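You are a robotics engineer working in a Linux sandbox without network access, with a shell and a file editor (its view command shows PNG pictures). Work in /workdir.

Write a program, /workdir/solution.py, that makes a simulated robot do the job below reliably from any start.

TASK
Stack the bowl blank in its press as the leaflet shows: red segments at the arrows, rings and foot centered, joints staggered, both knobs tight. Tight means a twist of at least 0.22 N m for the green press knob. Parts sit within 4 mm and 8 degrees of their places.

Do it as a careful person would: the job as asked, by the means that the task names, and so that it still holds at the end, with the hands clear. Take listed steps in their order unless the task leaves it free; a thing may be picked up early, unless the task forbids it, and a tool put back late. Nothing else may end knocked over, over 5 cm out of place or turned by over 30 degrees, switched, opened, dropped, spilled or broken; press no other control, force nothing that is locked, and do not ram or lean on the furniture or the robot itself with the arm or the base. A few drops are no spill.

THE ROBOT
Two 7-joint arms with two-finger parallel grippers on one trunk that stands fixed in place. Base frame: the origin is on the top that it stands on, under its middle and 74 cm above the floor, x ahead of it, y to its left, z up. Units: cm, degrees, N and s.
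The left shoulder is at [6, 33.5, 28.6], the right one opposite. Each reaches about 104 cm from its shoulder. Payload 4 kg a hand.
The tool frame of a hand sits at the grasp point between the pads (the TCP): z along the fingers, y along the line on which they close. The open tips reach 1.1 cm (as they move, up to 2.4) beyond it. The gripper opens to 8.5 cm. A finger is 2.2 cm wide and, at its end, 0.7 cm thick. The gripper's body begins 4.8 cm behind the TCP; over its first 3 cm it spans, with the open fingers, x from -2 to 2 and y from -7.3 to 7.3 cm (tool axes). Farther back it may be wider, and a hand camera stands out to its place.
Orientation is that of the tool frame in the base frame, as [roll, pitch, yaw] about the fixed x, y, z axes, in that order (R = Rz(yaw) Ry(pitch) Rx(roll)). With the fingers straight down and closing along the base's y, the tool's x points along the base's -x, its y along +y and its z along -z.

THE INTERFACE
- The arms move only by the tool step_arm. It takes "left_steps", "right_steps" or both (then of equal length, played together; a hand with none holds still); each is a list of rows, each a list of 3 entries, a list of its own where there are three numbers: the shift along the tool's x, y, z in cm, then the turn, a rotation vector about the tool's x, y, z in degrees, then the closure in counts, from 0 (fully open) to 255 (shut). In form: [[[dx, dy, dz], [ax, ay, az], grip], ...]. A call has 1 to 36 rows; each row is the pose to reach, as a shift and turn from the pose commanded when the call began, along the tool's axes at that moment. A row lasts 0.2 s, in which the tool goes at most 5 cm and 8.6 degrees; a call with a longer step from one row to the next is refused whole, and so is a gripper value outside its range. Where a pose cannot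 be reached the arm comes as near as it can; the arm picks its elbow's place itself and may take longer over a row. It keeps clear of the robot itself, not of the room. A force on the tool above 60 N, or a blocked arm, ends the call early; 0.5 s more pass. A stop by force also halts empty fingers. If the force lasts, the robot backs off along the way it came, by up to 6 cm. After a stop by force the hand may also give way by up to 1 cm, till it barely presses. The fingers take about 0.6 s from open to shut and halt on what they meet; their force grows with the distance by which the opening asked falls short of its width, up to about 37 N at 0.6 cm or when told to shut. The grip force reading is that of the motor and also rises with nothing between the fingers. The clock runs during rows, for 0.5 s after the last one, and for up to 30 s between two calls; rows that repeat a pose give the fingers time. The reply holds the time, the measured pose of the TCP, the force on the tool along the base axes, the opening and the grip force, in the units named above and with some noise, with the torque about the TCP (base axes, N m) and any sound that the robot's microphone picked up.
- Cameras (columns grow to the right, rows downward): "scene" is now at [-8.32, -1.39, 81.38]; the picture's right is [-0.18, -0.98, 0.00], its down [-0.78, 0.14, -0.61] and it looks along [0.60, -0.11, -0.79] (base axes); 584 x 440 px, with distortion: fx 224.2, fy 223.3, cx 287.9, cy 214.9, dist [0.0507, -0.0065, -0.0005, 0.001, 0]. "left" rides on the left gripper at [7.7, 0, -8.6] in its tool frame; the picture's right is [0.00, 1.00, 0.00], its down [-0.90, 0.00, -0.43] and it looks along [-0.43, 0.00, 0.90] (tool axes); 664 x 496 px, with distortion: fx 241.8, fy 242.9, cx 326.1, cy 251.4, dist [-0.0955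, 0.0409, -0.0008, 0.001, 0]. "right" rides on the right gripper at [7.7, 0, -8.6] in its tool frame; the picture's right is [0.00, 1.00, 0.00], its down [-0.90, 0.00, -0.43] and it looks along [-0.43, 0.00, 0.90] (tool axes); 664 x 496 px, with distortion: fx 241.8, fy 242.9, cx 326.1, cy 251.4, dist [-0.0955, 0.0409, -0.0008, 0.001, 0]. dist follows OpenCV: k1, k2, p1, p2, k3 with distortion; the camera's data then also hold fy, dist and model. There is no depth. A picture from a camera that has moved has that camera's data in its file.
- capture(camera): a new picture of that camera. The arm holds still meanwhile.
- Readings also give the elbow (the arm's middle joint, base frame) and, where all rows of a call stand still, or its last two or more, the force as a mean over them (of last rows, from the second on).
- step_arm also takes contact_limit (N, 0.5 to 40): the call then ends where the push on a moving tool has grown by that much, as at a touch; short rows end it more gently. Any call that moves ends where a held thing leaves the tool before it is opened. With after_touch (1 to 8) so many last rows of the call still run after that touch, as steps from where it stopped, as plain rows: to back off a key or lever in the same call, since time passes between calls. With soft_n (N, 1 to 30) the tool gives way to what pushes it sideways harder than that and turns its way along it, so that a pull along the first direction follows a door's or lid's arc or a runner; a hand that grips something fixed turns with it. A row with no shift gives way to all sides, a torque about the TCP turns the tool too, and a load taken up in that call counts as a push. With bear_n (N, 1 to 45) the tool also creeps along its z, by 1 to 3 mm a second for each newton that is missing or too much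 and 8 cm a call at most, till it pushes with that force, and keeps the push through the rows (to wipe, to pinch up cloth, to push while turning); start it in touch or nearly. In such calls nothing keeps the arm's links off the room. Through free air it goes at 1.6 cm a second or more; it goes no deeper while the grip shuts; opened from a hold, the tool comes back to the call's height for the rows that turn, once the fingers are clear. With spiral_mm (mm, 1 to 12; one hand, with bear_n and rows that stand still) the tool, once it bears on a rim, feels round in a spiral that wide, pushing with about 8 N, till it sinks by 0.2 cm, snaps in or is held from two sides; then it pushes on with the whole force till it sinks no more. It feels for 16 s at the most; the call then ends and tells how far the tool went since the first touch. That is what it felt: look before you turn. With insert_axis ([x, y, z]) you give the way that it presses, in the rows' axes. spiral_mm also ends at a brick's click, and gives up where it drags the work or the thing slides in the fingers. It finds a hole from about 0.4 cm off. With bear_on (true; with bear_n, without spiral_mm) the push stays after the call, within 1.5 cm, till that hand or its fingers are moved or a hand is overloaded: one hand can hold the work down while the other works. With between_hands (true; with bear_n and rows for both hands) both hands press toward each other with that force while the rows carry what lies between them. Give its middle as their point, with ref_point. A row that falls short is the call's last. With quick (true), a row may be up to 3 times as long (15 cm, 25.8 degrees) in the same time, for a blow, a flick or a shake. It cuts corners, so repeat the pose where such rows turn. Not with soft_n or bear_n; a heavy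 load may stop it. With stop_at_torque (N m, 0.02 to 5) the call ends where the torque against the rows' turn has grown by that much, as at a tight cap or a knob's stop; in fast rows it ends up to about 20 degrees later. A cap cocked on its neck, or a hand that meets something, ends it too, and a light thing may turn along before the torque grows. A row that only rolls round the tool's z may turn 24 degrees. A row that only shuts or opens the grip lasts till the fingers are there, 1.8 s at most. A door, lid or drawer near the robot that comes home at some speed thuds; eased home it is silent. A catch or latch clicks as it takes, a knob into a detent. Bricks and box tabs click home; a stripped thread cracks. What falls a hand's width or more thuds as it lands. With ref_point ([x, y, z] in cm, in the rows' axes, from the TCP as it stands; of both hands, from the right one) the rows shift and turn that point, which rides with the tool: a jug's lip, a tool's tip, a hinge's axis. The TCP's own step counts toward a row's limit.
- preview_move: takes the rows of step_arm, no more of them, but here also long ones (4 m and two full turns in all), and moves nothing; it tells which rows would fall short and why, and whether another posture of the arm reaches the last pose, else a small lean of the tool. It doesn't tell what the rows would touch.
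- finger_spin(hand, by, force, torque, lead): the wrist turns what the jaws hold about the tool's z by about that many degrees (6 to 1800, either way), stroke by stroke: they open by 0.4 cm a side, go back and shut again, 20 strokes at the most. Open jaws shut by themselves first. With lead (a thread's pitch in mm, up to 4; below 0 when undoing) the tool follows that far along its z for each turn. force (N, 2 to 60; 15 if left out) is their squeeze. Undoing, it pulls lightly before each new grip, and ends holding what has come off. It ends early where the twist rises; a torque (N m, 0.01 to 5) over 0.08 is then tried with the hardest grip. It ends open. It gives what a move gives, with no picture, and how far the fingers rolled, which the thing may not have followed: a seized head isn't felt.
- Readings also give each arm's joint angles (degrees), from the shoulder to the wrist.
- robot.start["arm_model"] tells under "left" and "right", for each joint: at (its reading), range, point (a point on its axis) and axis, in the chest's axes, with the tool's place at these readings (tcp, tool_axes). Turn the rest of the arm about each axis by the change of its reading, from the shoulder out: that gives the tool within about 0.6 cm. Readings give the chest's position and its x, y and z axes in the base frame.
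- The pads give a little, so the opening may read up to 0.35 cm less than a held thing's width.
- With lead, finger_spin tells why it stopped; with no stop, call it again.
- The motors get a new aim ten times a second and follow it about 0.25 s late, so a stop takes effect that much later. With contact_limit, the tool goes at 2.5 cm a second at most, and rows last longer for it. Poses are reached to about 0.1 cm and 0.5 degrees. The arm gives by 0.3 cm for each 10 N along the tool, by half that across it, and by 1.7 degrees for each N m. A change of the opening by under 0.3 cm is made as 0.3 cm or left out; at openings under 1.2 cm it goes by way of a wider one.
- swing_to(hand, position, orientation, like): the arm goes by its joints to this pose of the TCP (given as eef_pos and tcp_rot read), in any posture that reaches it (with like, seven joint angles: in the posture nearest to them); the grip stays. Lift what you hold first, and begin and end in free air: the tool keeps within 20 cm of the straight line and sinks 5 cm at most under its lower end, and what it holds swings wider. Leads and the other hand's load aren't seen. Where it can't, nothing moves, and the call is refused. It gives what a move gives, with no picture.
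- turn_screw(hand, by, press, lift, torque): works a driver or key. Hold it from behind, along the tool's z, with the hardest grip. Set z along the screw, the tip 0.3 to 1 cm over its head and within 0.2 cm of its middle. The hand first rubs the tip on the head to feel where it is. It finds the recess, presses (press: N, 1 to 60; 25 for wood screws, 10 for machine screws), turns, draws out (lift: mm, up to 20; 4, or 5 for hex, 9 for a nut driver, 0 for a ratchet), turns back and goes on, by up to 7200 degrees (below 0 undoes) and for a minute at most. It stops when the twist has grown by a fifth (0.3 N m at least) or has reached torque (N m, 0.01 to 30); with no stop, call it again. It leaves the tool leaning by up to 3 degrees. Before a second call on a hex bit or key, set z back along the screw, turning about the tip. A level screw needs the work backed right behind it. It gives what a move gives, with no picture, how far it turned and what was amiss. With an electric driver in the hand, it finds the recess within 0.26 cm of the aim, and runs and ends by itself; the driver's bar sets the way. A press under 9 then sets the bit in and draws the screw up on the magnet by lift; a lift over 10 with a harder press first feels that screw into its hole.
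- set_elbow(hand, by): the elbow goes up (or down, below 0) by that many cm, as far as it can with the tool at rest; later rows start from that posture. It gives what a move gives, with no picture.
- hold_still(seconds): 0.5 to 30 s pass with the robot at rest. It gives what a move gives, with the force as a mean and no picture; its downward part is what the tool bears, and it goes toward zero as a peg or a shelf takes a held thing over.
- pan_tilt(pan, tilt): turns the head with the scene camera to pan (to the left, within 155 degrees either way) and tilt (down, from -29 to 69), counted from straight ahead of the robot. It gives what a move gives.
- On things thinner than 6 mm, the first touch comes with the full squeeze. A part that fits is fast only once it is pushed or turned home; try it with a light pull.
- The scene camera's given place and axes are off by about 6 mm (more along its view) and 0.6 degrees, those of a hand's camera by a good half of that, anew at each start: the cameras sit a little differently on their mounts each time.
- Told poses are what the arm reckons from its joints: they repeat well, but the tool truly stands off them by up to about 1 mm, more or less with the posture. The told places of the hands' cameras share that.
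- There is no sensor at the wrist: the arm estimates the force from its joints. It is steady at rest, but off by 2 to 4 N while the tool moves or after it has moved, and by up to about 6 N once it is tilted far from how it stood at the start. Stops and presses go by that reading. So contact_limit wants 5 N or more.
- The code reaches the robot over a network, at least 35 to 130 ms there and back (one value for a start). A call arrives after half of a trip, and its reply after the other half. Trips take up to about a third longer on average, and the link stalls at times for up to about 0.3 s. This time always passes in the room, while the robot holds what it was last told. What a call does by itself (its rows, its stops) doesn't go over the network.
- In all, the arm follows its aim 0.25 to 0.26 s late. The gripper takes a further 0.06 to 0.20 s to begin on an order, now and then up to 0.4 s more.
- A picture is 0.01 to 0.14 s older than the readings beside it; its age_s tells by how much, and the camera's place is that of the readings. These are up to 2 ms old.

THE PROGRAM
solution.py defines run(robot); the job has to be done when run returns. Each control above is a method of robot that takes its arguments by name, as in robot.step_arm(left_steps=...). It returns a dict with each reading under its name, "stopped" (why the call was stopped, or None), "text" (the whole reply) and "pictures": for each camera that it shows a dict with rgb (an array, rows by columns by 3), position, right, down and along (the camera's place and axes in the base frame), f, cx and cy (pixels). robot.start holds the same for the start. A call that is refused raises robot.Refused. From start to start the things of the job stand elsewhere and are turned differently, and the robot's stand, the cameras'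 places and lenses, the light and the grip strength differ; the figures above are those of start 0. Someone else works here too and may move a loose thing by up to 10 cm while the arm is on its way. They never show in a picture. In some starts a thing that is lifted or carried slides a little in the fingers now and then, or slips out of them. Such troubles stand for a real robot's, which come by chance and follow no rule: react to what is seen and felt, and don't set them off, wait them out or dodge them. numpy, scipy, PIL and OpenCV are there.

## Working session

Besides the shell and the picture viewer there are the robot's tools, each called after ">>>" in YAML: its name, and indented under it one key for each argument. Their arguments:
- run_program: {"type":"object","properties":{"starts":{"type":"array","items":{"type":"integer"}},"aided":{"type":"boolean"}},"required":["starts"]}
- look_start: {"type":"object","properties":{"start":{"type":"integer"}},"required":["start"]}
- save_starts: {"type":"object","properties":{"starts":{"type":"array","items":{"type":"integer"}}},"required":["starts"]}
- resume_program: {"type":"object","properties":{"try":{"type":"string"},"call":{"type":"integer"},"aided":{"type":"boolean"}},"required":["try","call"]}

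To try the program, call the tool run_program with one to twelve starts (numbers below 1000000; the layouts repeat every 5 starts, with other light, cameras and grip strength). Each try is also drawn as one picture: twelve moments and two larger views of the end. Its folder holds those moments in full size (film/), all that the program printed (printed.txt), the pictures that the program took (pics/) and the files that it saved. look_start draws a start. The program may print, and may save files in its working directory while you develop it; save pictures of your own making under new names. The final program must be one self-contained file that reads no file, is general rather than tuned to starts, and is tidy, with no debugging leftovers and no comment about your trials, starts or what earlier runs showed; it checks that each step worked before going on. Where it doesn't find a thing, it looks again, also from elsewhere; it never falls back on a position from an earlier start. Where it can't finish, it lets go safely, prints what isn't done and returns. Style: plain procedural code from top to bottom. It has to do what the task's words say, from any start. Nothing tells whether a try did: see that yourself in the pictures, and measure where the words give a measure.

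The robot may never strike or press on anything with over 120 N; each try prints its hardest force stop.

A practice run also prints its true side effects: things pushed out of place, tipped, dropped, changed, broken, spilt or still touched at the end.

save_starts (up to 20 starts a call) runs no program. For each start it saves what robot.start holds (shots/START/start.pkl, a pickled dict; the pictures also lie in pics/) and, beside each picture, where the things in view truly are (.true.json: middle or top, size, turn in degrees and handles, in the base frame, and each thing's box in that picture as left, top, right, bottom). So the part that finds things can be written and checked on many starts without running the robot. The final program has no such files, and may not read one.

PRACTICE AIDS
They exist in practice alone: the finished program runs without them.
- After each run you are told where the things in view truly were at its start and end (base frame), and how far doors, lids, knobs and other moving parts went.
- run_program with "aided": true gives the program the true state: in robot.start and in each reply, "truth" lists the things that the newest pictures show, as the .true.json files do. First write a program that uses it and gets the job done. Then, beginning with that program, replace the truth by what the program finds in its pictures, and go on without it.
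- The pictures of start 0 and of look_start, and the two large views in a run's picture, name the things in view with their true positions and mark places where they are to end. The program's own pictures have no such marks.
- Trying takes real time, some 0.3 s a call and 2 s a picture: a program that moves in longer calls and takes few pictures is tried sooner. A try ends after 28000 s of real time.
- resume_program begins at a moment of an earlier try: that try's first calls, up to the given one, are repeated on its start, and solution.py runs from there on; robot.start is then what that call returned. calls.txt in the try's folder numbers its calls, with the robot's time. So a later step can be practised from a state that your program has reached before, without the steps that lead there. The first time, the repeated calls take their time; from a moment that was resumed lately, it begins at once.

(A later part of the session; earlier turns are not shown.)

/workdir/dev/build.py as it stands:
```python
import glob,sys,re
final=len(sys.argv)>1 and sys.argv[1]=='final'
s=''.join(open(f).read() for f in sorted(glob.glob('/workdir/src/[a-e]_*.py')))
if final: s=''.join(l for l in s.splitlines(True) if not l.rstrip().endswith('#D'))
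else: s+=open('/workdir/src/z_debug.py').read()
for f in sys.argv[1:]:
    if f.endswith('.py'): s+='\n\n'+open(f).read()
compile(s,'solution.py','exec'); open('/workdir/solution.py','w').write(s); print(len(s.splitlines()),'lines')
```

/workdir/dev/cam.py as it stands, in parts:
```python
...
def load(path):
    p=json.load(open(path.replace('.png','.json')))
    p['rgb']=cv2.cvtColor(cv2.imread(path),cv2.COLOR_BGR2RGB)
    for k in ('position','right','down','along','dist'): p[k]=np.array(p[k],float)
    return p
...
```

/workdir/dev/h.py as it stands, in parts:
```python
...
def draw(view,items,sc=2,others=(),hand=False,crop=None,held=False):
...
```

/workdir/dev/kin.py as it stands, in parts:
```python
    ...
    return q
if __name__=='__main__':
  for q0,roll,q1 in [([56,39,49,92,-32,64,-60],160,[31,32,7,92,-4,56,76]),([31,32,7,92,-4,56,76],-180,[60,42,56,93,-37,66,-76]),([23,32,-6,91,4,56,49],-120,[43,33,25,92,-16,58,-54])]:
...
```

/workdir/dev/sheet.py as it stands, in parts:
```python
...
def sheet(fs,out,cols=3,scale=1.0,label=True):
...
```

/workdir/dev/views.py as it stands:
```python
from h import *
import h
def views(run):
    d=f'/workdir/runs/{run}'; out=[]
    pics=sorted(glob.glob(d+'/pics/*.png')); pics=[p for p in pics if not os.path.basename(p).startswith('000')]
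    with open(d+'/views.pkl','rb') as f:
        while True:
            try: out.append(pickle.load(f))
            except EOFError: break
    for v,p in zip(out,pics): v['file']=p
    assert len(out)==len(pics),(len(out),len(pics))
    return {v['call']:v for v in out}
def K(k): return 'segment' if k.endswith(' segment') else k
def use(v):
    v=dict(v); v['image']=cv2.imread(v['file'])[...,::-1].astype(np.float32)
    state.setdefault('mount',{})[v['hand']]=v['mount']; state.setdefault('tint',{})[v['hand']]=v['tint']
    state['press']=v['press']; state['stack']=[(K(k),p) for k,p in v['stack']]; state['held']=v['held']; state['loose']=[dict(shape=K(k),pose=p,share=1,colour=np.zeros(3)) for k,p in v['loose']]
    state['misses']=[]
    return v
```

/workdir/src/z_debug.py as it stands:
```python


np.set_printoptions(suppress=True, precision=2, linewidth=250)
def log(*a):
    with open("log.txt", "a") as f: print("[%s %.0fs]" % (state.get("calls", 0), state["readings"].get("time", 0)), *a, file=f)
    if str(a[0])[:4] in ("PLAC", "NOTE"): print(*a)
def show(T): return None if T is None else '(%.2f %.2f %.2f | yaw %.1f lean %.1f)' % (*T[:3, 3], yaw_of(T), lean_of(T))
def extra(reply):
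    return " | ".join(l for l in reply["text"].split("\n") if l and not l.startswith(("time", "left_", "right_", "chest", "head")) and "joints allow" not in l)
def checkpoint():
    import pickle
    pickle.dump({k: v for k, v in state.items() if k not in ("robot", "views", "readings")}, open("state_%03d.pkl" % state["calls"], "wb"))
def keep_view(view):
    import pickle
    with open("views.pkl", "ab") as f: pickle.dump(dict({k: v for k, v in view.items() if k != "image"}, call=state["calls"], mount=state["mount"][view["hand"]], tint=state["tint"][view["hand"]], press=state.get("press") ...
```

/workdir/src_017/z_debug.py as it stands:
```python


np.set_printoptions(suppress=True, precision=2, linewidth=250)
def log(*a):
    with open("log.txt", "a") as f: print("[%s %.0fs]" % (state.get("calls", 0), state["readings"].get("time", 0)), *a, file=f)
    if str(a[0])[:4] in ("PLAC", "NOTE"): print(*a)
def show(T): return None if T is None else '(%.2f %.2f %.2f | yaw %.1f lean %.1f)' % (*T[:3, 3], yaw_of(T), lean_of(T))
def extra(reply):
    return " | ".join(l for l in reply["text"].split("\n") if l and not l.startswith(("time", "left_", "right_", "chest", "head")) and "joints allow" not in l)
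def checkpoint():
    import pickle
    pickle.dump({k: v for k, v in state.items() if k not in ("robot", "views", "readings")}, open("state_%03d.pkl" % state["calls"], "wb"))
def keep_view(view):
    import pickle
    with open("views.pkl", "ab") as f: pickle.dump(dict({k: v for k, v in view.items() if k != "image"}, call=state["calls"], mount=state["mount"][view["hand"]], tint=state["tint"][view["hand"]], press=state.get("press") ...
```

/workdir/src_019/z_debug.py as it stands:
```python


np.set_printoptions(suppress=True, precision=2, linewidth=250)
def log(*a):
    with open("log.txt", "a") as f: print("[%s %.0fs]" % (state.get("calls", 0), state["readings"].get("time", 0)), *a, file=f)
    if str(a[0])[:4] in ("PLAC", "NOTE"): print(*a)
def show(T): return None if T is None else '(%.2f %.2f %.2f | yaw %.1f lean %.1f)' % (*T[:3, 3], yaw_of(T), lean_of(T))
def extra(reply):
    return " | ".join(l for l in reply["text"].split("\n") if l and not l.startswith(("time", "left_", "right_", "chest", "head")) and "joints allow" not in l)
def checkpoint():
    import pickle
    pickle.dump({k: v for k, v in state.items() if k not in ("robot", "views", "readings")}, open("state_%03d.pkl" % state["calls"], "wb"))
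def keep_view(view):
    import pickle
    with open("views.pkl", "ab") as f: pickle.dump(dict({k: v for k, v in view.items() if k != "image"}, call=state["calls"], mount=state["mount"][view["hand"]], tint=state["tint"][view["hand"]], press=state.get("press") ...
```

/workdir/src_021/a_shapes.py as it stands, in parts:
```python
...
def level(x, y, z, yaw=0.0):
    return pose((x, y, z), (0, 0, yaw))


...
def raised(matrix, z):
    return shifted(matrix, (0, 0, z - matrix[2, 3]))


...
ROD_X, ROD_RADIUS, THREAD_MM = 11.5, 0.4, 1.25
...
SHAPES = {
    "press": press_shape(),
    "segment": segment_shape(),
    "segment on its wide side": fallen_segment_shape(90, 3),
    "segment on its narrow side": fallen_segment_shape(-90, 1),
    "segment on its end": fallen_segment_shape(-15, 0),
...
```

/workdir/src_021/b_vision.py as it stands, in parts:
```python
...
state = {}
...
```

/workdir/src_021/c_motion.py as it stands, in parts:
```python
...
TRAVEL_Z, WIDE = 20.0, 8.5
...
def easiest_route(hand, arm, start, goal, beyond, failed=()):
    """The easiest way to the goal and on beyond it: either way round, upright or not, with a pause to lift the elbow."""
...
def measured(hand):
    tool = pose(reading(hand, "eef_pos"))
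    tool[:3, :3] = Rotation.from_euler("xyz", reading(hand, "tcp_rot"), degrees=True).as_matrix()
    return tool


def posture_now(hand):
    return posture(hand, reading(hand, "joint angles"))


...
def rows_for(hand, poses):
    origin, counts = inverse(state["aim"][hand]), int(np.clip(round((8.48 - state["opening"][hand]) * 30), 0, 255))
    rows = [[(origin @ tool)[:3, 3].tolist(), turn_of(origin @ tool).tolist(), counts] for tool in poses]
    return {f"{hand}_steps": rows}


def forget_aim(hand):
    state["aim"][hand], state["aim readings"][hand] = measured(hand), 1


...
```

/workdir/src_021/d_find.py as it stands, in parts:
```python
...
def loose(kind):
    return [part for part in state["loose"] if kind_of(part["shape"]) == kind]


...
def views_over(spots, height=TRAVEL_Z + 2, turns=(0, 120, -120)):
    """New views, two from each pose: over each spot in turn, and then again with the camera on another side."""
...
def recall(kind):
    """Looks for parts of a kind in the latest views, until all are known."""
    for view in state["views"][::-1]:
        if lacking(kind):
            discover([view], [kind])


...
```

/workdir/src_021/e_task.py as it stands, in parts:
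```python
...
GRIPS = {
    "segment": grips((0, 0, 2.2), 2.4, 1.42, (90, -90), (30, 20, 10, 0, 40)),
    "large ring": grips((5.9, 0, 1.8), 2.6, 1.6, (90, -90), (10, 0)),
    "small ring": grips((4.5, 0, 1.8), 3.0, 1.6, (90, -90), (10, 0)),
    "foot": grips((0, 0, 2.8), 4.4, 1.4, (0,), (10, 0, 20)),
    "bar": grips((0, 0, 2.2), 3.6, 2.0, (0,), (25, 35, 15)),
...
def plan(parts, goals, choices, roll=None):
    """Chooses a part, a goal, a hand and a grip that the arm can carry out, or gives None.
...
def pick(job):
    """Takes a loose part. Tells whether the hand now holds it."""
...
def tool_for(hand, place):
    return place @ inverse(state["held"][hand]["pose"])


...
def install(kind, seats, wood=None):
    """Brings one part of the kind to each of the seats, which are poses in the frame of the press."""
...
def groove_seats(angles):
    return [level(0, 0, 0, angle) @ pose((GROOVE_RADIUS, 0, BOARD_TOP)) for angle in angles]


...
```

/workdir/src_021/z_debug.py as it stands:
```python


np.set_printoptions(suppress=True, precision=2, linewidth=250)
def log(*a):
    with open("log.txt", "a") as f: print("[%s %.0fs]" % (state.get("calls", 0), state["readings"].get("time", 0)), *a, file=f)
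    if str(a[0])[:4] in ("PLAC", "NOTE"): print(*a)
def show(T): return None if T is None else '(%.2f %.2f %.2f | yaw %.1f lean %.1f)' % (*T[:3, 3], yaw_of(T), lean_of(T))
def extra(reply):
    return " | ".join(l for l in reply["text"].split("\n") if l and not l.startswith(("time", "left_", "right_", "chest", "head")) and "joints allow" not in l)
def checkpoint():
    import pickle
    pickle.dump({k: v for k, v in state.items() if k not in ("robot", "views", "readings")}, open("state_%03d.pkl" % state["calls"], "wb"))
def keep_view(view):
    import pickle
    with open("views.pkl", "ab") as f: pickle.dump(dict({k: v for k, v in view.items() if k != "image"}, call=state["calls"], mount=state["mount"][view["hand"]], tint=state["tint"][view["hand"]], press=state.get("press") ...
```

View /workdir/v/a.png

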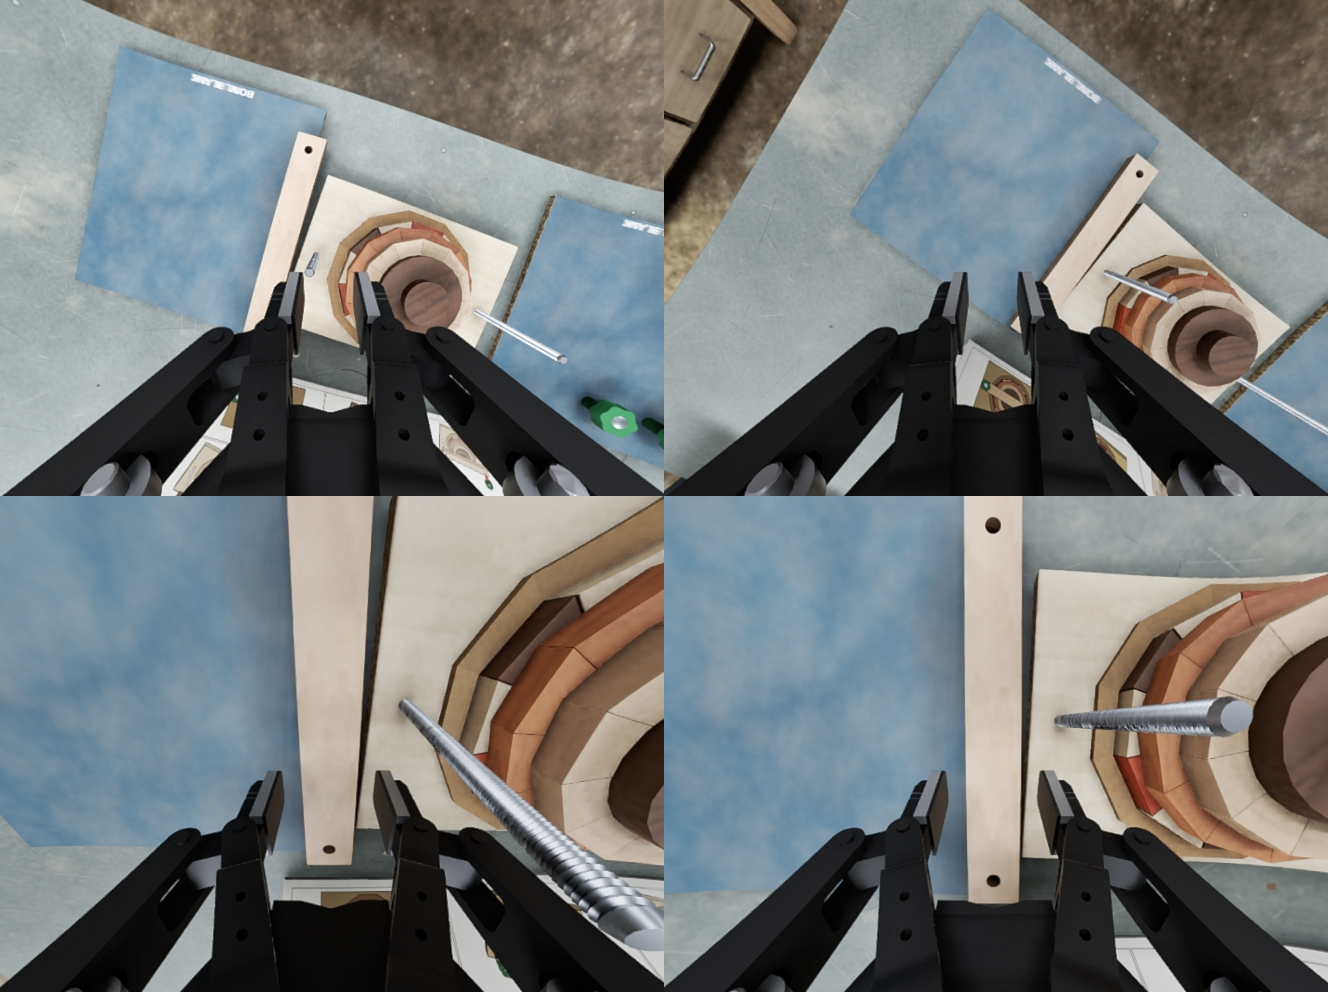

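```bash
cd /workdir && grep -B1 "grasp failed" runs/021_start24/log.txt | grep "move" | cut -c1-200; grep "PLAN" runs/021_start24/log.txt | cut -c1-200 | sed -n '5,11p;23,30p'; grep -n "" runs/021_start24/calls.txt | sed -n '500,512p' | cut -c1-200
```

```text
[151 385s]   move l [44.09 -2.89  5.5 ] h-167 err [-0.04  0.02 -0.06 -0.08  0.03 -0.08] F [-0.3  2.5  0.5] w 1.48 j [ 23.  56. -23.  73.   3.  66. 127.] el 52.2  
[166 429s]   move r [48.61  0.41  5.52] h73 err [-0.17  0.15  0.1   0.07  0.22  0.08] F [-2.3  2.1  3.8] w 1.6 j [  5.  46. -32. 110.   1.   7.  48.] el 57.81  
[183 479s]   move r [48.5   7.02  5.11] h133 err [-0.27 -0.13  0.18 -0.32  0.3   0.03] F [-5.8 -4.1  8.2] w 1.6 j [ 19.  60. -15.  69. -23.  64. 117.] el 49.58  
[452 1052s]   move l [51.87 17.1   3.52] h-44 err [-0.03  0.13  0.64 -0.29  0.28 -0.04] F [-0.5  1.7  1.2] w 4.92 j [ 26.  43.  12.  98. -13.  40.  37.] el 59.19 {'contact_limit': 10} stopped in row 6
[471 1096s]   move l [51.44 17.53  3.75] h-44 err [ 0.   -0.04  0.68 -0.07  0.07  0.02] F [1.1 2.1 3.3] w 4.92 j [  6.  38.  -8. 118. -37.  10.  68.] el 61.89 {'contact_limit': 10} stopped in row 6 (l
[492 1143s]   move l [51.06 17.89  3.73] h-44 err [ 0.03  0.06  0.69 -0.16  0.3   0.01] F [1.7 0.8 1.6] w 4.92 j [-24.  49. -40. 129. -15. -17.  62.] el 56.58 {'contact_limit': 10} stopped in row 6 (l
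[512 1187s]   move l [51.89 17.1   3.52] h136 err [ 0.06 -0.04  0.68 -0.07 -0.07  0.17] F [-1.5  1.   2. ] w 4.92 j [  32.   44.   21.   98.  -22.   42. -136.] el 58.7 {'contact_limit': 10} stopped in
[105 243s] PLAN segment (32.42 -16.21 0.90 | yaw 138.2 lean 0.0) (40.78 -2.79 2.10 | yaw -107.3 lean 0.0) left 3 1.3 cost 0.3 0.2 further 1.5 1
[122 290s] PLAN segment (40.61 -2.37 2.10 | yaw 176.2 lean 0.0) (32.42 -16.21 0.90 | yaw -71.8 lean 0.0) right 27 1.3 cost 1.0 0.1 further 2.6 2
[145 364s] PLAN segment (43.66 -3.26 2.10 | yaw -78.3 lean 0.0) (27.77 -11.49 0.90 | yaw 105.8 lean 0.0) left 6 1.3 cost 0.4 0.0 further 2.5 1
[161 413s] PLAN segment (48.86 1.07 2.10 | yaw -17.7 lean 0.0) (27.77 -11.49 0.90 | yaw -134.2 lean 0.0) right 0 1.3 cost 0.4 0.1 further 2.0 1
[175 454s] PLAN segment (47.68 7.91 2.70 | yaw 43.2 lean 0.0) (27.77 -11.49 0.90 | yaw -134.2 lean 0.0) right 12 1.3 cost 2.2 0.1 further 3.0 1
[195 514s] PLAN segment on its narrow side (58.48 7.87 0.90 | yaw 133.5 lean 0.0) (23.12 -25.61 0.90 | yaw 105.3 lean 0.0) left 40 1.3 cost 3.8 4.0 further 10.5 6
[210 570s] PLAN segment (32.35 -16.35 0.90 | yaw -70.3 lean 0.0) (40.78 -2.79 2.10 | yaw -107.3 lean 0.0) left 3 1.3 cost 0.2 0.1 further 1.5 1
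[448 1042s] PLAN bar (54.78 14.26 0.90 | yaw 135.5 lean 0.0) (71.68 29.40 0.90 | yaw 14.7 lean 0.0) left 8 1.3 cost 1.2 0.6 further 2.0 2
[467 1081s] PLAN bar (54.77 14.30 0.90 | yaw 135.5 lean 0.0) (71.68 29.40 0.90 | yaw 14.7 lean 0.0) left 9 1.3 cost 1.3 0.0 further 2.5 2
[488 1129s] PLAN bar (54.80 14.25 0.90 | yaw 135.5 lean 0.0) (71.68 29.40 0.90 | yaw 44.7 lean 0.0) left 10 1.3 cost 0.3 0.1 further 4.4 1
[507 1171s] PLAN bar (54.75 14.28 0.90 | yaw 135.6 lean 0.0) (71.68 29.40 0.90 | yaw 134.7 lean 0.0) left 13 1.3 cost 3.1 1.1 further 2.0 2
500:500 1156.3 s preview_move
501:501 1158.2 s step_arm
502:502 1158.3 s capture
503:503 1159.4 s step_arm
504:504 1159.5 s capture
505:505 1170.5 s step_arm
506:506 1171.4 s set_elbow
507:507 1175.1 s preview_move
508:508 1182.3 s step_arm
509:509 1184.0 s set_elbow
510:510 1184.2 s capture
511:511 1185.2 s step_arm
512:512 1187.3 s step_arm
```

```bash
cd /workdir && grep -H "left the tool" runs/*/log.txt | grep -v "  move" | grep LOST | cut -c1-140; ls runs | tr '\n' ' '; grep -l "left the tool" runs/*/log.txt
```

```text
runs/017_start14/log.txt:[106 229s] NOTE LOST dark segment (36.15 -5.94 20.58 | yaw 49.7 lean 179.8) heard: thud | stopped in row 11 (left h
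runs/021_start24/log.txt:[114 267s] NOTE LOST segment (40.87 -2.70 20.96 | yaw -82.5 lean 179.8) heard: thud | stopped in row 15 (left hand)
runs/021_start24/log.txt:[413 967s] NOTE LOST bar (50.15 10.29 20.84 | yaw -45.0 lean 154.8) heard: thud | stopped in row 13 (left hand): th
002_start1 003_start0 004_start0 005_start0 006_start0 007_start0 008_start0 009_start0 010_start0 011_start0 012_start0 013_start0 014_start0 015_start0 016_start1 016_start2 016_start3 016_start4 016_start6 016_start7 017_start10 017_start11 017_start12 017_start13 017_start14 017_start17 017_start8 017_start9 018_start0 019_start18 019_start19 019_start20 019_start21 019_start22 019_start23 020_start14 021_start24 021_start26 021_start27 021_start28 021_start29 runs/016_start4/log.txt
runs/017_start14/log.txt
runs/021_start24/log.txt
```

```bash
cd /workdir && python3 -c "
import json
t=json.load(open('shots/0/pics/000_scene.true.json'))
print(t.keys())
for x in t['things'][:2]+t['things'][-4:]: print(x)
"; grep -B3 -A3 "left the tool" runs/016_start4/log.txt | cut -c1-200 | head -12; cat dev/r14.py
```

```text
dict_keys(['time_s', 'things'])
{'name': 'bowl press', 'centre': [41.1, 3.7, 7.1], 'size': [27.0, 20.0, 14.1], 'yaw': 48.0, 'tilt': 0, 'foot_top_z': [0.0, 14.1], 'box': [210, 208, 292, 276]}
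{'name': 'red segment', 'centre': [23.1, -25.6, 2.0], 'size': [2.4, 4.1, 2.2], 'yaw': 135.0, 'tilt': 0, 'foot_top_z': [0.9, 3.1], 'box': [327, 260, 338, 272]}
{'name': 'pale segment', 'centre': [18.3, -30.3, 2.0], 'size': [2.4, 4.1, 2.2], 'yaw': -41.0, 'tilt': 0, 'foot_top_z': [0.9, 3.1], 'box': [345, 269, 357, 281]}
{'name': 'large glued ring', 'centre': [67.0, 13.2, 1.8], 'size': [14.4, 14.4, 1.8], 'yaw': 42.0, 'tilt': 0, 'foot_top_z': [0.9, 2.7], 'box': [210, 184, 243, 209]}
{'name': 'small glued ring', 'centre': [56.3, 25.3, 1.8], 'size': [12.0, 12.0, 1.8], 'yaw': 52.0, 'tilt': 0, 'foot_top_z': [0.9, 2.7], 'box': [184, 205, 214, 229]}
{'name': 'bowl foot', 'centre': [20.2, -6.7, 2.3], 'size': [8.8, 8.8, 2.8], 'yaw': 45.0, 'tilt': 0, 'foot_top_z': [0.9, 3.7], 'box': [274, 271, 298, 295]}
[122 241s]   move l [ 18.22 -21.18   6.67] h49 err [-0.02  0.02 -0.02  0.23 -0.2  -0.25] F [ 0.6 -1.3  1.5] w 3.8 j [  87.   52.   11.   73.   -0.   62. -129.] el 54.6   
[123 242s]   move l [ 18.22 -21.18   4.25] h49 err [ 0.02  0.04  0.01  0.15 -0.13 -0.25] F [ 0.4 -0.1  1.8] w 3.8 j [  87.   54.   11.   74.   -1.   60. -129.] el 53.48 {'contact_limit': 10}  
[124 244s]   move l [ 18.23 -21.18   4.25] h49 err [ 0.01  0.04  0.02  0.21 -0.18  0.18] F [0.4 0.6 2.4] w 2.41 j [  87.   54.   11.   74.   -1.   60. -129.] el 53.42   
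[125 245s]   move l [38.11  8.24 21.  ] h43 err [-19.9  -29.42  -4.92  -0.07   0.07   6.72] F [0.9 0.7 2.2] w 1.6 j [  87.   45.   11.   67.   -0.   74. -128.] el 58.2  stopped in row 4 (left hand): t
[125 245s] NOTE LOST dark segment (18.21 -21.18 16.08 | yaw 49.5 lean 170.1) .58]
chest axes: [[1.0, 0.0, 0.0], [0.0, 1.0, 0.0], [0.0, 0.0, 1.0]]
head pan, tilt: [-3.7, 62.1]
stopped in row 4 (left hand): the held thing left the tool; the commanded pose is now the measured one
[127 248s]   move l [ 18.21 -21.18  22.  ] h-8 err [ 0.02  0.03  0.04  0.08 -0.11 -0.22] F [0.7 0.3 0.2] w 1.6 j [ 90.  34.   3.  78.  20.  65. -88.] el 63.3   
[128 248s] offset [-0.05 -0.09 -0.04]
[128 248s] look left 128 1.6
def go_on():
    COL={'red':(0.6,-0.28,4.7),'dark':(0.27,-0.2,4.6),'pale':(0.04,-0.08,5.4)}
    K=lambda k:'segment' if k.endswith(' segment') else k
    state["loose"]=[dict(shape=K(p["kind"]),pose=p["pose"],share=1,colour=np.array(COL.get(p["kind"].split()[0],(0,0,0)))) for p in state["loose"] if p["kind"]!="dark segment"]
    state["stack"]=[(K(k),p) for k,p in state["stack"]]
    state["spots"]=[("segment",level(*p)) for p in state["origins"]]; state["misses"]=[]; state["last seen"]={}; state["held"]={}
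    for hand in HANDS: forget_aim(hand)
    state["opening"]["left"]=1.6
    lost_at("segment", measured("left"))
    arrows=state["arrows"]
    install("segment", groove_seats(arrows + 60), "dark")
```

```bash
cd /workdir && cat > dev/drop.py <<'E'
# practice only: lets go of parts on the way to see how they land
import random, pickle
def drop_one(kind, seat, rng, wood=None):
    recall(kind)
    parts = [p for p in loose(kind) if not p.get("fallen")]
    job = plan(parts, [[state["press"] @ seat @ a for a in SHAPES[kind]["alike"]]], GRIPS[kind], 80 if kind == "knob" else None)
    if not job or not pick(job):
        print("no pick", kind); return
    hand = job["hand"]
    goal = tool_for(hand, job["goal"])
    way = easiest_route(hand, posture_now(hand), state["aim"][hand], raised(goal, TRAVEL_Z + 1), goal)
    poses = way["poses"]
    n = rng.randint(3, min(len(poses), 30))
    poses = (poses + [poses[-1]] * 3)[:n + 3]
    rows = rows_for(hand, poses)
    for r in rows[hand + "_steps"][n:]: r[2] = max(0, r[2] - 40)
    call("step_arm", **rows)
    forget_aim(hand); del state["held"][hand]
    state["opening"][hand] = 8.5
    where = measured(hand)
    first = state["calls"]
    tour = views_over([where[:3, 3]])
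    for views in tour: pass
    truth = call("capture", camera="scene")["truth"]
    truths = {}
    with open("drops.pkl", "ab") as f: pickle.dump(dict(kind=kind, first=first, last=state["calls"], where=where, truth=truth, seen=state.pop("truths")), f)
    print("NOTE drop", kind, n, len(way["poses"]), show(where))
    state["views"] = []
_call = call
def call(control, **a):
    r = _call(control, **a)
    if control == "capture": state.setdefault("truths", {})[state["calls"]] = r.get("truth")
    return r
def build(arrows):
    rng = random.Random(int(state["press"][0, 3] * 1000))
    install("segment", groove_seats(arrows), "red")
    for seat in groove_seats(np.r_[arrows + 60, arrows + 30, arrows + 90]): drop_one("segment", seat, rng)
    for kind, seat in [("knob", level(-ROD_X, 0, 13)), ("knob", level(ROD_X, 0, 13)), ("foot", level(0, 0, 7.9)), ("small ring", level(0, 0, 6.1)), ("large ring", level(0, 0, 4.3, 15)), ("bar", level(0, 0, 10.7))]:
        drop_one(kind, seat, rng)
E
python3 dev/build.py dev/drop.py
```

```text
1661 lines
```

>>> run_program:
  starts: [0,1,2]
  aided: true

```text
start 0: the program ran to its end; ended at 855 s after 484 calls; force stops 0; side effects: bowl segment on the floor; bowl segment on the floor; picture: runs/022_start0/film.png
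truly, at the start (base frame, cm): bowl press middle [41.1, 3.7, 7.1], turned 48.0 degrees; red segment middle [23.1, -25.6, 2.0], turned 135.0 degrees; pale segment middle [23.0, -35.0, 2.0], turned -42.0 degrees; dark segment middle [18.4, -20.9, 2.0], turned 139.0 degrees; pale segment middle [37.2, -20.8, 2.0], turned 138.0 degrees; red segment middle [27.9, -11.5, 2.0], turned 136.0 degrees; pale segment middle [27.8, -20.9, 2.0], turned -47.0 degrees; dark segment middle [27.7, -30.3, 2.0], turned 131.0 degrees; pale segment middle [13.6, -25.7, 2.0], turned -49.0 degrees; red segment middle [32.5, -25.5, 2.0], turned -47.0 degrees; pale segment middle [23.1, -16.2, 2.0], turned -44.0 degrees; dark segment middle [32.5, -16.1, 2.0], turned 138.0 degrees; pale segment middle [18.3, -30.3, 2.0], turned -41.0 degrees; large glued ring middle [67.0, 13.2, 1.8], turned 42.0 degrees; small glued ring middle [56.3, 25.3, 1.8], turned 52.0 degrees; bowl foot middle [20.2, -6.7, 2.3], turned 45.0 degrees
truly, at the end (base frame, cm): bowl press middle [41.1, 3.7, 7.1], turned 48.0 degrees; red segment middle [34.7, 1.6, 3.2], turned -162.0 degrees; pale segment middle [27.5, -27.7, 2.0], turned -42.0 degrees; dark segment middle [38.5, -6.6, 3.3], turned -50.0 degrees; pale segment middle [35.9, 21.9, 1.1], turned -126.0 degrees; red segment middle [42.2, 10.1, 3.2], turned 78.0 degrees; pale segment middle [30.6, -16.1, 2.0], turned -41.0 degrees; dark segment middle [43.0, -2.4, 3.6], turned 32.0 degrees; red segment middle [46.1, -0.6, 3.2], turned -40.0 degrees; pale segment middle [66.4, -12.4, -72.9], turned -60.0 degrees; dark segment middle [35.3, 14.1, 1.2], turned 7.0 degrees; pale segment middle [28.8, -8.2, 2.0], turned 121.0 degrees; large glued ring middle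 [65.0, 13.0, 1.8], turned 43.0 degrees; small glued ring middle [55.8, 25.9, 1.8], turned 52.0 degrees; bowl foot middle [39.9, 4.3, 4.1], turned 40.0 degrees; press bar middle [57.2, 15.8, 3.8], turned 132.0 degrees
NOTE put failed segment (0, 0)
PLACED segment 0.98 error [-0.1  -0.02 -0.04  0.03  0.24  0.54]
PLACED segment 0.89 error [-0.01 -0.09 -0.    0.08 -0.17 -0.5 ]
PLACED segment 0.96 error [ 0.08 -0.04  0.    0.23 -0.06 -0.15]
NOTE drop segment 12 13 (36.56 8.58 20.94 | yaw -131.9 lean 150.0)
NOTE drop segment 5 17 (36.00 -8.78 20.69 | yaw -136.6 lean 159.8)
NOTE drop segment 8 22 (38.24 -2.50 20.59 | yaw -126.5 lean 179.9)
NOTE drop segment 16 16 (39.36 10.04 21.01 | yaw -162.0 lean 160.1)
NOTE drop segment 21 34 (35.90 -0.64 21.09 | yaw -82.4 lean 179.6)
NOTE drop segment 23 47 (36.59 -6.75 20.58 | yaw -30.3 lean 179.9)
NOTE drop segment 28 39 (28.42 -8.42 20.58 | yaw 44.5 lean 160.2)
NOTE drop segment 5 18 (31.42 -21.67 20.46 | yaw -132.5 lean 149.7)
NOTE drop segment 14 28 (37.12 0.67 20.81 | yaw -106.3 lean 140.0)
NOTE drop knob 6 19 (15.76 -12.54 20.15 | yaw 8.9 lean 179.8)
NOTE drop knob 18 20 (48.74 12.22 20.96 | yaw 48.3 lean 179.8)
NOTE drop foot 10 12 (41.14 3.70 21.09 | yaw -131.8 lean 170.0)
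NOTE drop small ring 3 16 (52.89 28.12 20.11 | yaw -136.8 lean 170.3)
NOTE drop large ring 5 15 (51.74 11.85 20.33 | yaw -108.5 lean 170.3)
NOTE drop bar 9 26 (51.16 11.51 20.70 | yaw -48.3 lean 155.0)
The blank is stacked and both knobs are tight.

start 1: the program ran to its end; ended at 802 s after 468 calls; force stops 0; side effects: bowl knob on the floor; picture: runs/022_start1/film.png
truly, at the start (base frame, cm): bowl press middle [40.8, 3.5, 7.1], turned 42.0 degrees; red segment middle [23.0, -25.6, 2.0], turned 135.0 degrees; pale segment middle [22.9, -35.0, 2.0], turned -42.0 degrees; dark segment middle [18.3, -20.9, 2.0], turned 139.0 degrees; pale segment middle [37.1, -20.8, 2.0], turned 138.0 degrees; red segment middle [27.8, -11.4, 2.0], turned 136.0 degrees; pale segment middle [27.7, -20.8, 2.0], turned -47.0 degrees; dark segment middle [27.6, -30.2, 2.0], turned 131.0 degrees; pale segment middle [13.6, -25.6, 2.0], turned -49.0 degrees; red segment middle [32.4, -25.5, 2.0], turned -47.0 degrees; pale segment middle [23.0, -16.2, 2.0], turned -44.0 degrees; dark segment middle [32.5, -16.1, 2.0], turned 138.0 degrees; pale segment middle [18.2, -30.3, 2.0], turned -41.0 degrees; large glued ring middle [67.8, 14.5, 1.8], turned 47.0 degrees; small glued ring middle [56.2, 25.6, 1.8], turned 57.0 degrees; bowl foot middle [20.1, -6.7, 2.3], turned 45.0 degrees
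truly, at the end (base frame, cm): bowl press middle [40.8, 3.5, 7.1], turned 42.0 degrees; red segment middle [34.3, 2.5, 3.2], turned -171.0 degrees; pale segment middle [44.1, -11.5, 1.7], turned 145.0 degrees; dark segment middle [29.9, 1.6, 3.6], turned 12.0 degrees; pale segment middle [47.1, 4.8, 3.6], turned -93.0 degrees; red segment middle [43.0, 9.8, 3.2], turned 71.0 degrees; pale segment middle [33.2, -23.3, 2.0], turned -51.0 degrees; dark segment middle [49.5, -11.6, 1.2], turned 130.0 degrees; pale segment middle [29.8, 14.0, 1.1], turned -165.0 degrees; red segment middle [45.3, -1.4, 3.2], turned -48.0 degrees; pale segment middle [37.6, -11.2, 3.2], turned -40.0 degrees; dark segment middle [40.0, 7.6, 3.9], turned -114.0 degrees; pale segment middle [25.0, -14.4, 2.0], turned -52.0 degrees; large glued ring middle [57.4, 10.6, 2.6], turned 57.0 degrees; small glued ring middle [37.4, 16.8, 2.6], turned 90.0 degrees; bowl foot middle [44.0, 1.8, 5.0], turned 105.0 degrees
PLACED segment 0.84 error [ 0.03 -0.06 -0.04  0.16  0.26 -0.03]
PLACED segment 0.98 error [-0.   -0.05 -0.06  0.03  0.12  0.3 ]
PLACED segment 0.94 error [ 0.08 -0.01 -0.09  0.06  0.08 -0.27]
NOTE drop segment 19 21 (36.96 9.00 21.03 | yaw -138.3 lean 150.3)
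NOTE drop segment 8 18 (38.79 -2.69 20.97 | yaw 37.3 lean 179.7)
NOTE drop segment 30 45 (47.34 4.35 20.95 | yaw 26.4 lean 179.7)
NOTE grasp failed segment
no pick segment
NOTE drop segment 25 33 (35.20 -0.16 20.95 | yaw -48.5 lean 179.8)
NOTE drop segment 15 47 (36.30 -7.08 20.64 | yaw -98.8 lean 179.8)
NOTE drop segment 8 40 (28.41 -7.88 20.68 | yaw -131.0 lean 159.7)
NOTE drop segment 17 19 (42.84 -2.78 20.95 | yaw -168.5 lean 149.8)
NOTE drop segment 19 27 (37.49 0.14 20.86 | yaw -65.0 lean 139.8)
NOTE drop knob 12 12 (32.20 -3.99 20.96 | yaw 41.5 lean 180.0)
NOTE drop knob 14 20 (40.10 4.31 20.76 | yaw 41.3 lean 179.9)
NOTE drop foot 14 14 (40.94 3.55 20.99 | yaw -168.3 lean 170.0)
NOTE drop small ring 9 19 (46.44 5.18 20.77 | yaw -131.1 lean 169.7)
NOTE drop large ring 8 18 (47.20 11.51 20.61 | yaw -120.4 lean 170.1)
NOTE drop bar 26 28 (41.08 3.67 21.04 | yaw -138.5 lean 155.0)
The blank is stacked and both knobs are tight.

start 2: the program ran to its end; ended at 772 s after 464 calls; force stops 0; side effects: bowl ring small was dropped, not set down; bowl caul was dropped, not set down; bowl ring large was dropped, not set down; bowl foot was dropped, not set down; picture: runs/022_start2/film.png
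truly, at the start (base frame, cm): bowl press middle [43.6, 1.6, 7.1], turned 43.0 degrees; red segment middle [23.7, -26.7, 2.0], turned 134.0 degrees; pale segment middle [23.4, -36.1, 2.0], turned -44.0 degrees; dark segment middle [19.1, -22.0, 2.0], turned 138.0 degrees; pale segment middle [37.9, -22.3, 2.0], turned 137.0 degrees; red segment middle [28.8, -12.7, 2.0], turned 135.0 degrees; pale segment middle [28.5, -22.1, 2.0], turned -48.0 degrees; dark segment middle [28.2, -31.5, 2.0], turned 130.0 degrees; pale segment middle [14.3, -26.6, 2.0], turned -50.0 degrees; red segment middle [33.1, -26.9, 2.0], turned -48.0 degrees; pale segment middle [23.9, -17.3, 2.0], turned -46.0 degrees; dark segment middle [33.4, -17.5, 2.0], turned 137.0 degrees; pale segment middle [18.8, -31.4, 2.0], turned -42.0 degrees; large glued ring middle [66.5, 18.0, 1.8], turned 38.0 degrees; small glued ring middle [56.5, 30.6, 1.8], turned 48.0 degrees; bowl foot middle [21.2, -7.8, 2.3], turned 44.0 degrees
truly, at the end (base frame, cm): bowl press middle [43.6, 1.6, 7.1], turned 43.0 degrees; red segment middle [37.1, 0.1, 3.2], turned -167.0 degrees; pale segment middle [36.2, -12.1, 3.7], turned -74.0 degrees; dark segment middle [35.7, -13.0, 1.7], turned -47.0 degrees; pale segment middle [35.8, -19.8, 2.1], turned 41.0 degrees; red segment middle [48.1, -3.2, 3.2], turned -47.0 degrees; pale segment middle [47.6, 0.1, 3.8], turned -42.0 degrees; dark segment middle [37.8, 22.1, 1.1], turned 101.0 degrees; pale segment middle [44.8, 1.6, 3.8], turned -49.0 degrees; red segment middle [45.3, 7.9, 3.2], turned 73.0 degrees; pale segment middle [39.6, -3.4, 3.6], turned 59.0 degrees; dark segment middle [37.6, -15.5, 2.0], turned -136.0 degrees; pale segment middle [31.7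, -18.2, 2.0], turned -52.0 degrees; large glued ring middle [55.2, 10.6, 4.1], turned 19.0 degrees; small glued ring middle [49.4, 16.2, 2.9], turned 48.0 degrees; bowl foot middle [29.4, -2.7, 4.4], turned 34.0 degrees
PLACED segment 0.87 error [-0.03 -0.01  0.02  0.06  0.18 -0.34]
PLACED segment 0.98 error [-0.05 -0.02  0.04  0.45  0.1  -0.34]
PLACED segment 0.98 error [ 0.04  0.   -0.06  0.15 -0.1  -0.22]
NOTE drop segment 4 20 (33.76 -16.96 20.05 | yaw -133.4 lean 172.6)
NOTE drop segment 14 19 (37.21 -7.87 20.78 | yaw -16.9 lean 179.8)
NOTE drop segment 13 22 (47.26 0.03 20.78 | yaw -107.0 lean 179.8)
NOTE drop segment 5 17 (40.27 -6.85 20.55 | yaw -133.1 lean 160.0)
NOTE drop segment 9 32 (27.64 -13.08 20.49 | yaw -131.7 lean 180.0)
NOTE drop segment 8 20 (38.00 -11.85 20.78 | yaw -132.0 lean 160.2)
NOTE drop segment 10 18 (35.26 -4.57 20.74 | yaw -123.2 lean 150.3)
NOTE drop segment 9 18 (40.97 -10.88 20.81 | yaw -133.5 lean 159.9)
NOTE drop segment 16 28 (39.51 -1.38 20.72 | yaw -93.1 lean 140.1)
NOTE drop knob 26 40 (24.60 -10.34 20.51 | yaw -22.5 lean 179.9)
NOTE drop knob 5 20 (18.23 -13.33 20.23 | yaw 43.7 lean 179.8)
NOTE drop foot 6 12 (38.11 -0.81 20.80 | yaw -173.8 lean 170.0)
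NOTE drop small ring 9 20 (52.39 12.36 20.49 | yaw -145.5 lean 170.2)
NOTE drop large ring 10 17 (48.47 11.88 20.65 | yaw -143.9 lean 170.1)
NOTE drop bar 12 27 (46.34 4.55 20.92 | yaw -51.6 lean 155.1)
The blank is stacked and both knobs are tight.
```

```bash
cd /workdir/dev && cat > dropdata.py <<'E'
from views import *
def drops(run):
    out=[]
    with open(f'/workdir/runs/{run}/drops.pkl','rb') as f:
        while True:
            try: out.append(pickle.load(f))
            except EOFError: break
    return out
def hviews(run):
    d=f'/workdir/runs/{run}'; out=[]
    pics=[p for p in sorted(glob.glob(d+'/pics/*.png')) if not os.path.basename(p).startswith('000') and 'scene' not in p]
    with open(d+'/views.pkl','rb') as f:
        while True:
            try: out.append(pickle.load(f))
            except EOFError: break
    assert len(out)==len(pics)
    for v,p in zip(out,pics): v['file']=p
    return {v['call']:v for v in out}
if __name__=='__main__':
  for run in sys.argv[1:]:
    known=[]
    for k,d in enumerate(drops(run)):
        ts=[t for c,tr in d['seen'].items() if tr for t in tr if c>d['first']]
        old=[t for c,tr in d['seen'].items() if tr for t in tr if c<=d['first']]
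        known+=old; new=[]
        for t in ts:
            if not any(t['name']==o['name'] and np.linalg.norm(np.subtract(t['centre'],o['centre']))<0.5 for o in known+new): new.append(t)
        known+=ts
        print(run[-1],k,d['kind'],d['where'][:2,3].round(),'->',' | '.join('%s %s tilt %s z %s'%(t['name'][:9],t['centre'],t['tilt'],t['foot_top_z']) for t in new))
E
python3 dropdata.py 022_start0 022_start1 022_start2
```

```text
0 0 segment [37.  9.] -> dark segm [35.3, 14.1, 1.2] tilt 90 z [0.0, 2.4]
0 1 segment [36. -9.] -> pale segm [30.6, -16.1, 2.0] tilt 0 z [0.9, 3.1]
0 2 segment [38. -2.] -> pale segm [66.4, -12.4, -72.9] tilt 180 z [-74.0, -71.8]
0 3 segment [39. 10.] -> pale segm [35.9, 21.9, 1.1] tilt 0 z [0.0, 2.2]
0 4 segment [36. -1.] -> dark segm [43.2, -2.2, 4.0] tilt 129 z [1.6, 6.5]
0 5 segment [37. -7.] -> dark segm [38.5, -6.6, 3.3] tilt 90 z [2.1, 4.5]
0 6 segment [28. -8.] -> pale segm [28.8, -8.2, 2.0] tilt 0 z [0.9, 3.1]
0 7 segment [ 31. -22.] -> pale segm [27.5, -27.7, 2.0] tilt 0 z [0.9, 3.1]
0 8 segment [37.  1.] -> pale segm [30.8, -10.9, -72.8] tilt 90 z [-74.0, -71.6]
0 9 knob [ 16. -13.] -> 
0 10 knob [49. 12.] -> green pre [46.1, 7.9, 3.7] tilt 54 z [0.8, 6.5]
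0 11 foot [41.  4.] -> bowl foot [39.9, 4.3, 4.1] tilt 0 z [2.7, 5.5]
0 12 small ring [53. 28.] -> small glu [55.8, 25.9, 1.8] tilt 0 z [0.9, 2.7]
0 13 large ring [52. 12.] -> large glu [65.0, 13.0, 1.8] tilt 0 z [0.9, 2.7]
0 14 bar [51. 12.] -> press bar [57.2, 15.8, 3.8] tilt 0 z [2.7, 4.9]
1 0 segment [37.  9.] -> dark segm [39.4, 6.7, 3.9] tilt 90 z [2.7, 5.1]
1 1 segment [39. -3.] -> pale segm [36.8, -4.2, 3.8] tilt 0 z [2.7, 4.9]
1 2 segment [47.  4.] -> pale segm [47.0, 4.2, 3.6] tilt 15 z [2.0, 5.3]
1 3 segment [35. -0.] -> dark segm [38.0, -2.9, 3.6] tilt 15 z [2.0, 5.2] | pale segm [38.9, -7.7, 3.2] tilt 0 z [2.1, 4.3]
1 4 segment [36. -7.] -> dark segm [32.3, -1.8, 3.7] tilt 166 z [2.0, 5.3]
1 5 segment [28. -8.] -> pale segm [25.0, -14.4, 2.0] tilt 0 z [0.9, 3.1]
1 6 segment [43. -3.] -> pale segm [42.1, -7.4, 3.5] tilt 11 z [2.0, 5.0]
1 7 segment [37.  0.] -> dark segm [38.1, -4.1, 3.8] tilt 0 z [2.7, 4.9] | pale segm [29.8, 14.0, 1.1] tilt 0 z [0.0, 2.2] | dark segm [39.8, 7.2, 3.9] tilt 90 z [2.7, 5.1]
1 8 knob [32. -4.] -> dark segm [31.3, 1.7, 4.4] tilt 105 z [2.1, 6.7]
1 9 knob [40.  4.] -> 
1 10 foot [41.  4.] -> bowl foot [44.3, 1.6, 5.1] tilt 147 z [0.5, 9.6]
1 11 small ring [46.  5.] -> small glu [37.5, 16.5, 2.7] tilt 163 z [-0.7, 6.0]
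1 12 large ring [47. 12.] -> large glu [57.4, 10.6, 2.6] tilt 6 z [0.8, 4.5]
1 13 bar [41.  4.] -> pale segm [44.1, -11.5, 1.7] tilt 90 z [-0.6, 4.0] | dark segm [29.9, 1.6, 3.6] tilt 97 z [2.1, 5.2] | dark segm [49.5, -11.6, 1.2] tilt 90 z [0.0, 2.4] | pale segm [37.6, -11.2, 3.2] tilt 0 z [2.1, 4.3] | press bar [45.2, 9.7, 6.4] tilt 76 z [3.7, 9.1]
2 0 segment [ 34. -17.] -> dark segm [33.7, -16.6, 2.1] tilt 90 z [0.9, 3.3]
2 1 segment [37. -8.] -> pale segm [39.8, -3.7, 3.5] tilt 161 z [2.1, 4.9]
2 2 segment [47.  0.] -> pale segm [47.4, 0.2, 3.8] tilt 0 z [2.7, 4.9]
2 3 segment [40. -7.] -> pale segm [35.8, -19.7, 2.1] tilt 90 z [0.9, 3.3]
2 4 segment [ 28. -13.] -> dark segm [35.7, -13.1, 1.8] tilt 21 z [0.0, 3.6] | dark segm [37.1, -16.1, 2.1] tilt 90 z [0.9, 3.3]
2 5 segment [ 38. -12.] -> pale segm [31.7, -18.2, 2.0] tilt 0 z [0.9, 3.1]
2 6 segment [35. -5.] -> dark segm [37.8, 22.1, 1.1] tilt 180 z [0.0, 2.2]
2 7 segment [ 41. -11.] -> pale segm [36.2, -12.1, 3.7] tilt 23 z [1.8, 5.7] | dark segm [37.6, -15.5, 2.0] tilt 89 z [0.0, 3.9]
2 8 segment [40. -1.] -> pale segm [45.5, 2.1, 3.8] tilt 180 z [2.7, 4.9]
2 9 knob [ 25. -10.] -> 
2 10 knob [ 18. -13.] -> 
2 11 foot [38. -1.] -> bowl foot [29.3, -2.7, 4.4] tilt 13 z [1.7, 7.1]
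2 12 small ring [52. 12.] -> small glu [49.5, 16.0, 2.9] tilt 10 z [0.9, 4.9]
2 13 large ring [48. 12.] -> pale segm [44.8, 1.6, 3.8] tilt 180 z [2.7, 4.9] | large glu [52.7, 8.0, 4.4] tilt 11 z [1.6, 7.2]
2 14 bar [46.  5.] -> large glu [55.2, 10.6, 4.1] tilt 14 z [0.9, 7.3]
```

```bash
cd /workdir/dev && grep "checks segment\|found segment" ../runs/021_start24/log.txt | awk -F'[][ ]' '$2>=114 && $2<=210' | cut -c1-170 | head -30; python3 - <<'E'
from views import *
V=views('021_start24')
cs=[c for c in V if 114<c<200]; print(cs)
ims=[]
for c,kind,p in [(139,'segment',level(43.66,-3.26,2.1,-78.3)),(141,'segment',level(43.66,-3.26,2.1,-78.3)),(156,'segment',level(48.86,1.07,2.1,-17.7)),(158,'segment',level(48.86,1.07,2.1,-17.7)),(170,'segment',level(47.68,7.91,2.7,43.2)),(190,'segment on its narrow side',level(58.48,7.87,.9,133.5))]:
    c=min(cs,key=lambda x:abs(x-c)); v=use(V[c]); ims.append(draw(v,[(kind,p)],4,crop=35))
sheet(ims,'../v/a.png',3)
E
```

```text
[119 271s]    checks segment (43.70 -3.23 2.12 | yaw -77.7 lean 0.0) [0.97 0.86] [ 0.09 -0.16  5.18]
[119 271s]    checks segment (40.79 -2.35 2.12 | yaw 175.6 lean 0.0) [0.98 0.88] [ 0.28 -0.21  4.7 ]
[119 271s]    checks segment (48.99 1.37 0.89 | yaw -17.3 lean 0.0) [0.87 1.  ] [ 0.09 -0.16  5.19]
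[119 271s] found segment (40.61 -2.37 2.10 | yaw 176.2 lean 0.0) 0.93 [ 0.28 -0.21  4.7 ]
[119 271s] found segment (43.66 -3.26 2.10 | yaw -78.3 lean 0.0) 0.92 [ 0.09 -0.16  5.18]
[139 342s]    checks segment (32.37 -16.35 0.89 | yaw -70.2 lean 0.1) [0.87 1.  ] [ 0.3  -0.22  4.56]
[139 342s]    checks segment (32.37 -16.35 0.91 | yaw -70.2 lean 0.1) [1.   0.87] [ 0.3  -0.22  4.56]
[139 342s] found segment (32.35 -16.35 0.90 | yaw -70.3 lean 0.0) 0.94 [ 0.3  -0.22  4.56]
[158 394s]    checks segment (23.01 -35.10 0.94 | yaw -42.1 lean 0.1) [1. 1.] [ 0.08 -0.14  5.37]
[158 394s]    checks segment (49.17 1.79 0.89 | yaw -17.4 lean 0.0) [1.   0.92] [ 0.1  -0.17  5.13]
[158 394s]    checks segment on its narrow side (48.79 -2.96 2.07 | yaw 43.2 lean 0.0) [0.93 0.94] [ 0.22 -0.28  4.95]
[158 394s]    checks segment (23.00 -35.11 0.93 | yaw -42.1 lean 0.1) [1. 1.] [ 0.08 -0.14  5.37]
[158 394s]    checks segment (48.76 1.06 2.09 | yaw -17.8 lean 0.0) [1.   0.88] [ 0.1  -0.16  5.18]
[158 394s]    checks segment on its narrow side (48.54 -3.19 2.07 | yaw 42.8 lean 0.0) [0.96 0.91] [ 0.22 -0.29  4.91]
[158 394s] found segment (23.02 -35.09 0.90 | yaw -41.9 lean 0.0) 1.00 [ 0.08 -0.14  5.37]
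[158 394s] found segment (48.86 1.07 2.10 | yaw -17.7 lean 0.0) 0.94 [ 0.1  -0.16  5.18]
[158 394s] found segment on its narrow side (48.78 -2.96 2.10 | yaw 43.1 lean 0.0) 0.89 [ 0.22 -0.28  4.95]
[173 436s]    checks segment (47.70 7.88 2.69 | yaw 43.4 lean 0.0) [1.   0.93] [ 0.13 -0.2   4.87]
[173 436s] found segment (47.68 7.91 2.70 | yaw 43.2 lean 0.0) 0.97 [ 0.13 -0.2   4.87]
[190 489s]    checks segment on its narrow side (58.35 7.99 0.91 | yaw 133.6 lean 0.0) [0.93 0.93] [-0.02 -0.06  4.92]
[190 489s]    checks segment on its narrow side (57.27 9.13 0.88 | yaw -46.6 lean 0.0) [0.88 0.89] [-0.02 -0.07  4.89]
[190 489s]    checks segment on its narrow side (58.67 7.65 0.92 | yaw 133.7 lean 0.0) [0.9  0.86] [-0.02 -0.07  4.94]
[190 489s]    checks segment on its narrow side (57.54 8.85 0.89 | yaw -46.5 lean 0.0) [0.89 0.9 ] [-0.02 -0.06  4.9 ]
[190 489s]    checks segment on its narrow side (57.86 8.51 0.90 | yaw 133.5 lean 0.0) [0.89 0.9 ] [-0.02 -0.06  4.9 ]
[190 489s] found segment on its narrow side (58.48 7.87 0.90 | yaw 133.5 lean 0.0) 0.89 [-0.02 -0.06  4.92]
[209 570s]    checks segment (13.66 -25.69 0.90 | yaw -49.0 lean 0.1) [1. 1.] [ 0.08 -0.14  5.38]
[209 570s]    checks segment (13.66 -25.68 0.92 | yaw -49.0 lean 0.1) [1. 1.] [ 0.08 -0.14  5.38]
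[209 570s] found segment (13.66 -25.69 0.90 | yaw -48.9 lean 0.0) 1.00 [ 0.08 -0.14  5.38]
[117, 119, 126, 137, 139, 148, 156, 158, 163, 171, 173, 180, 188, 190, 199]
```

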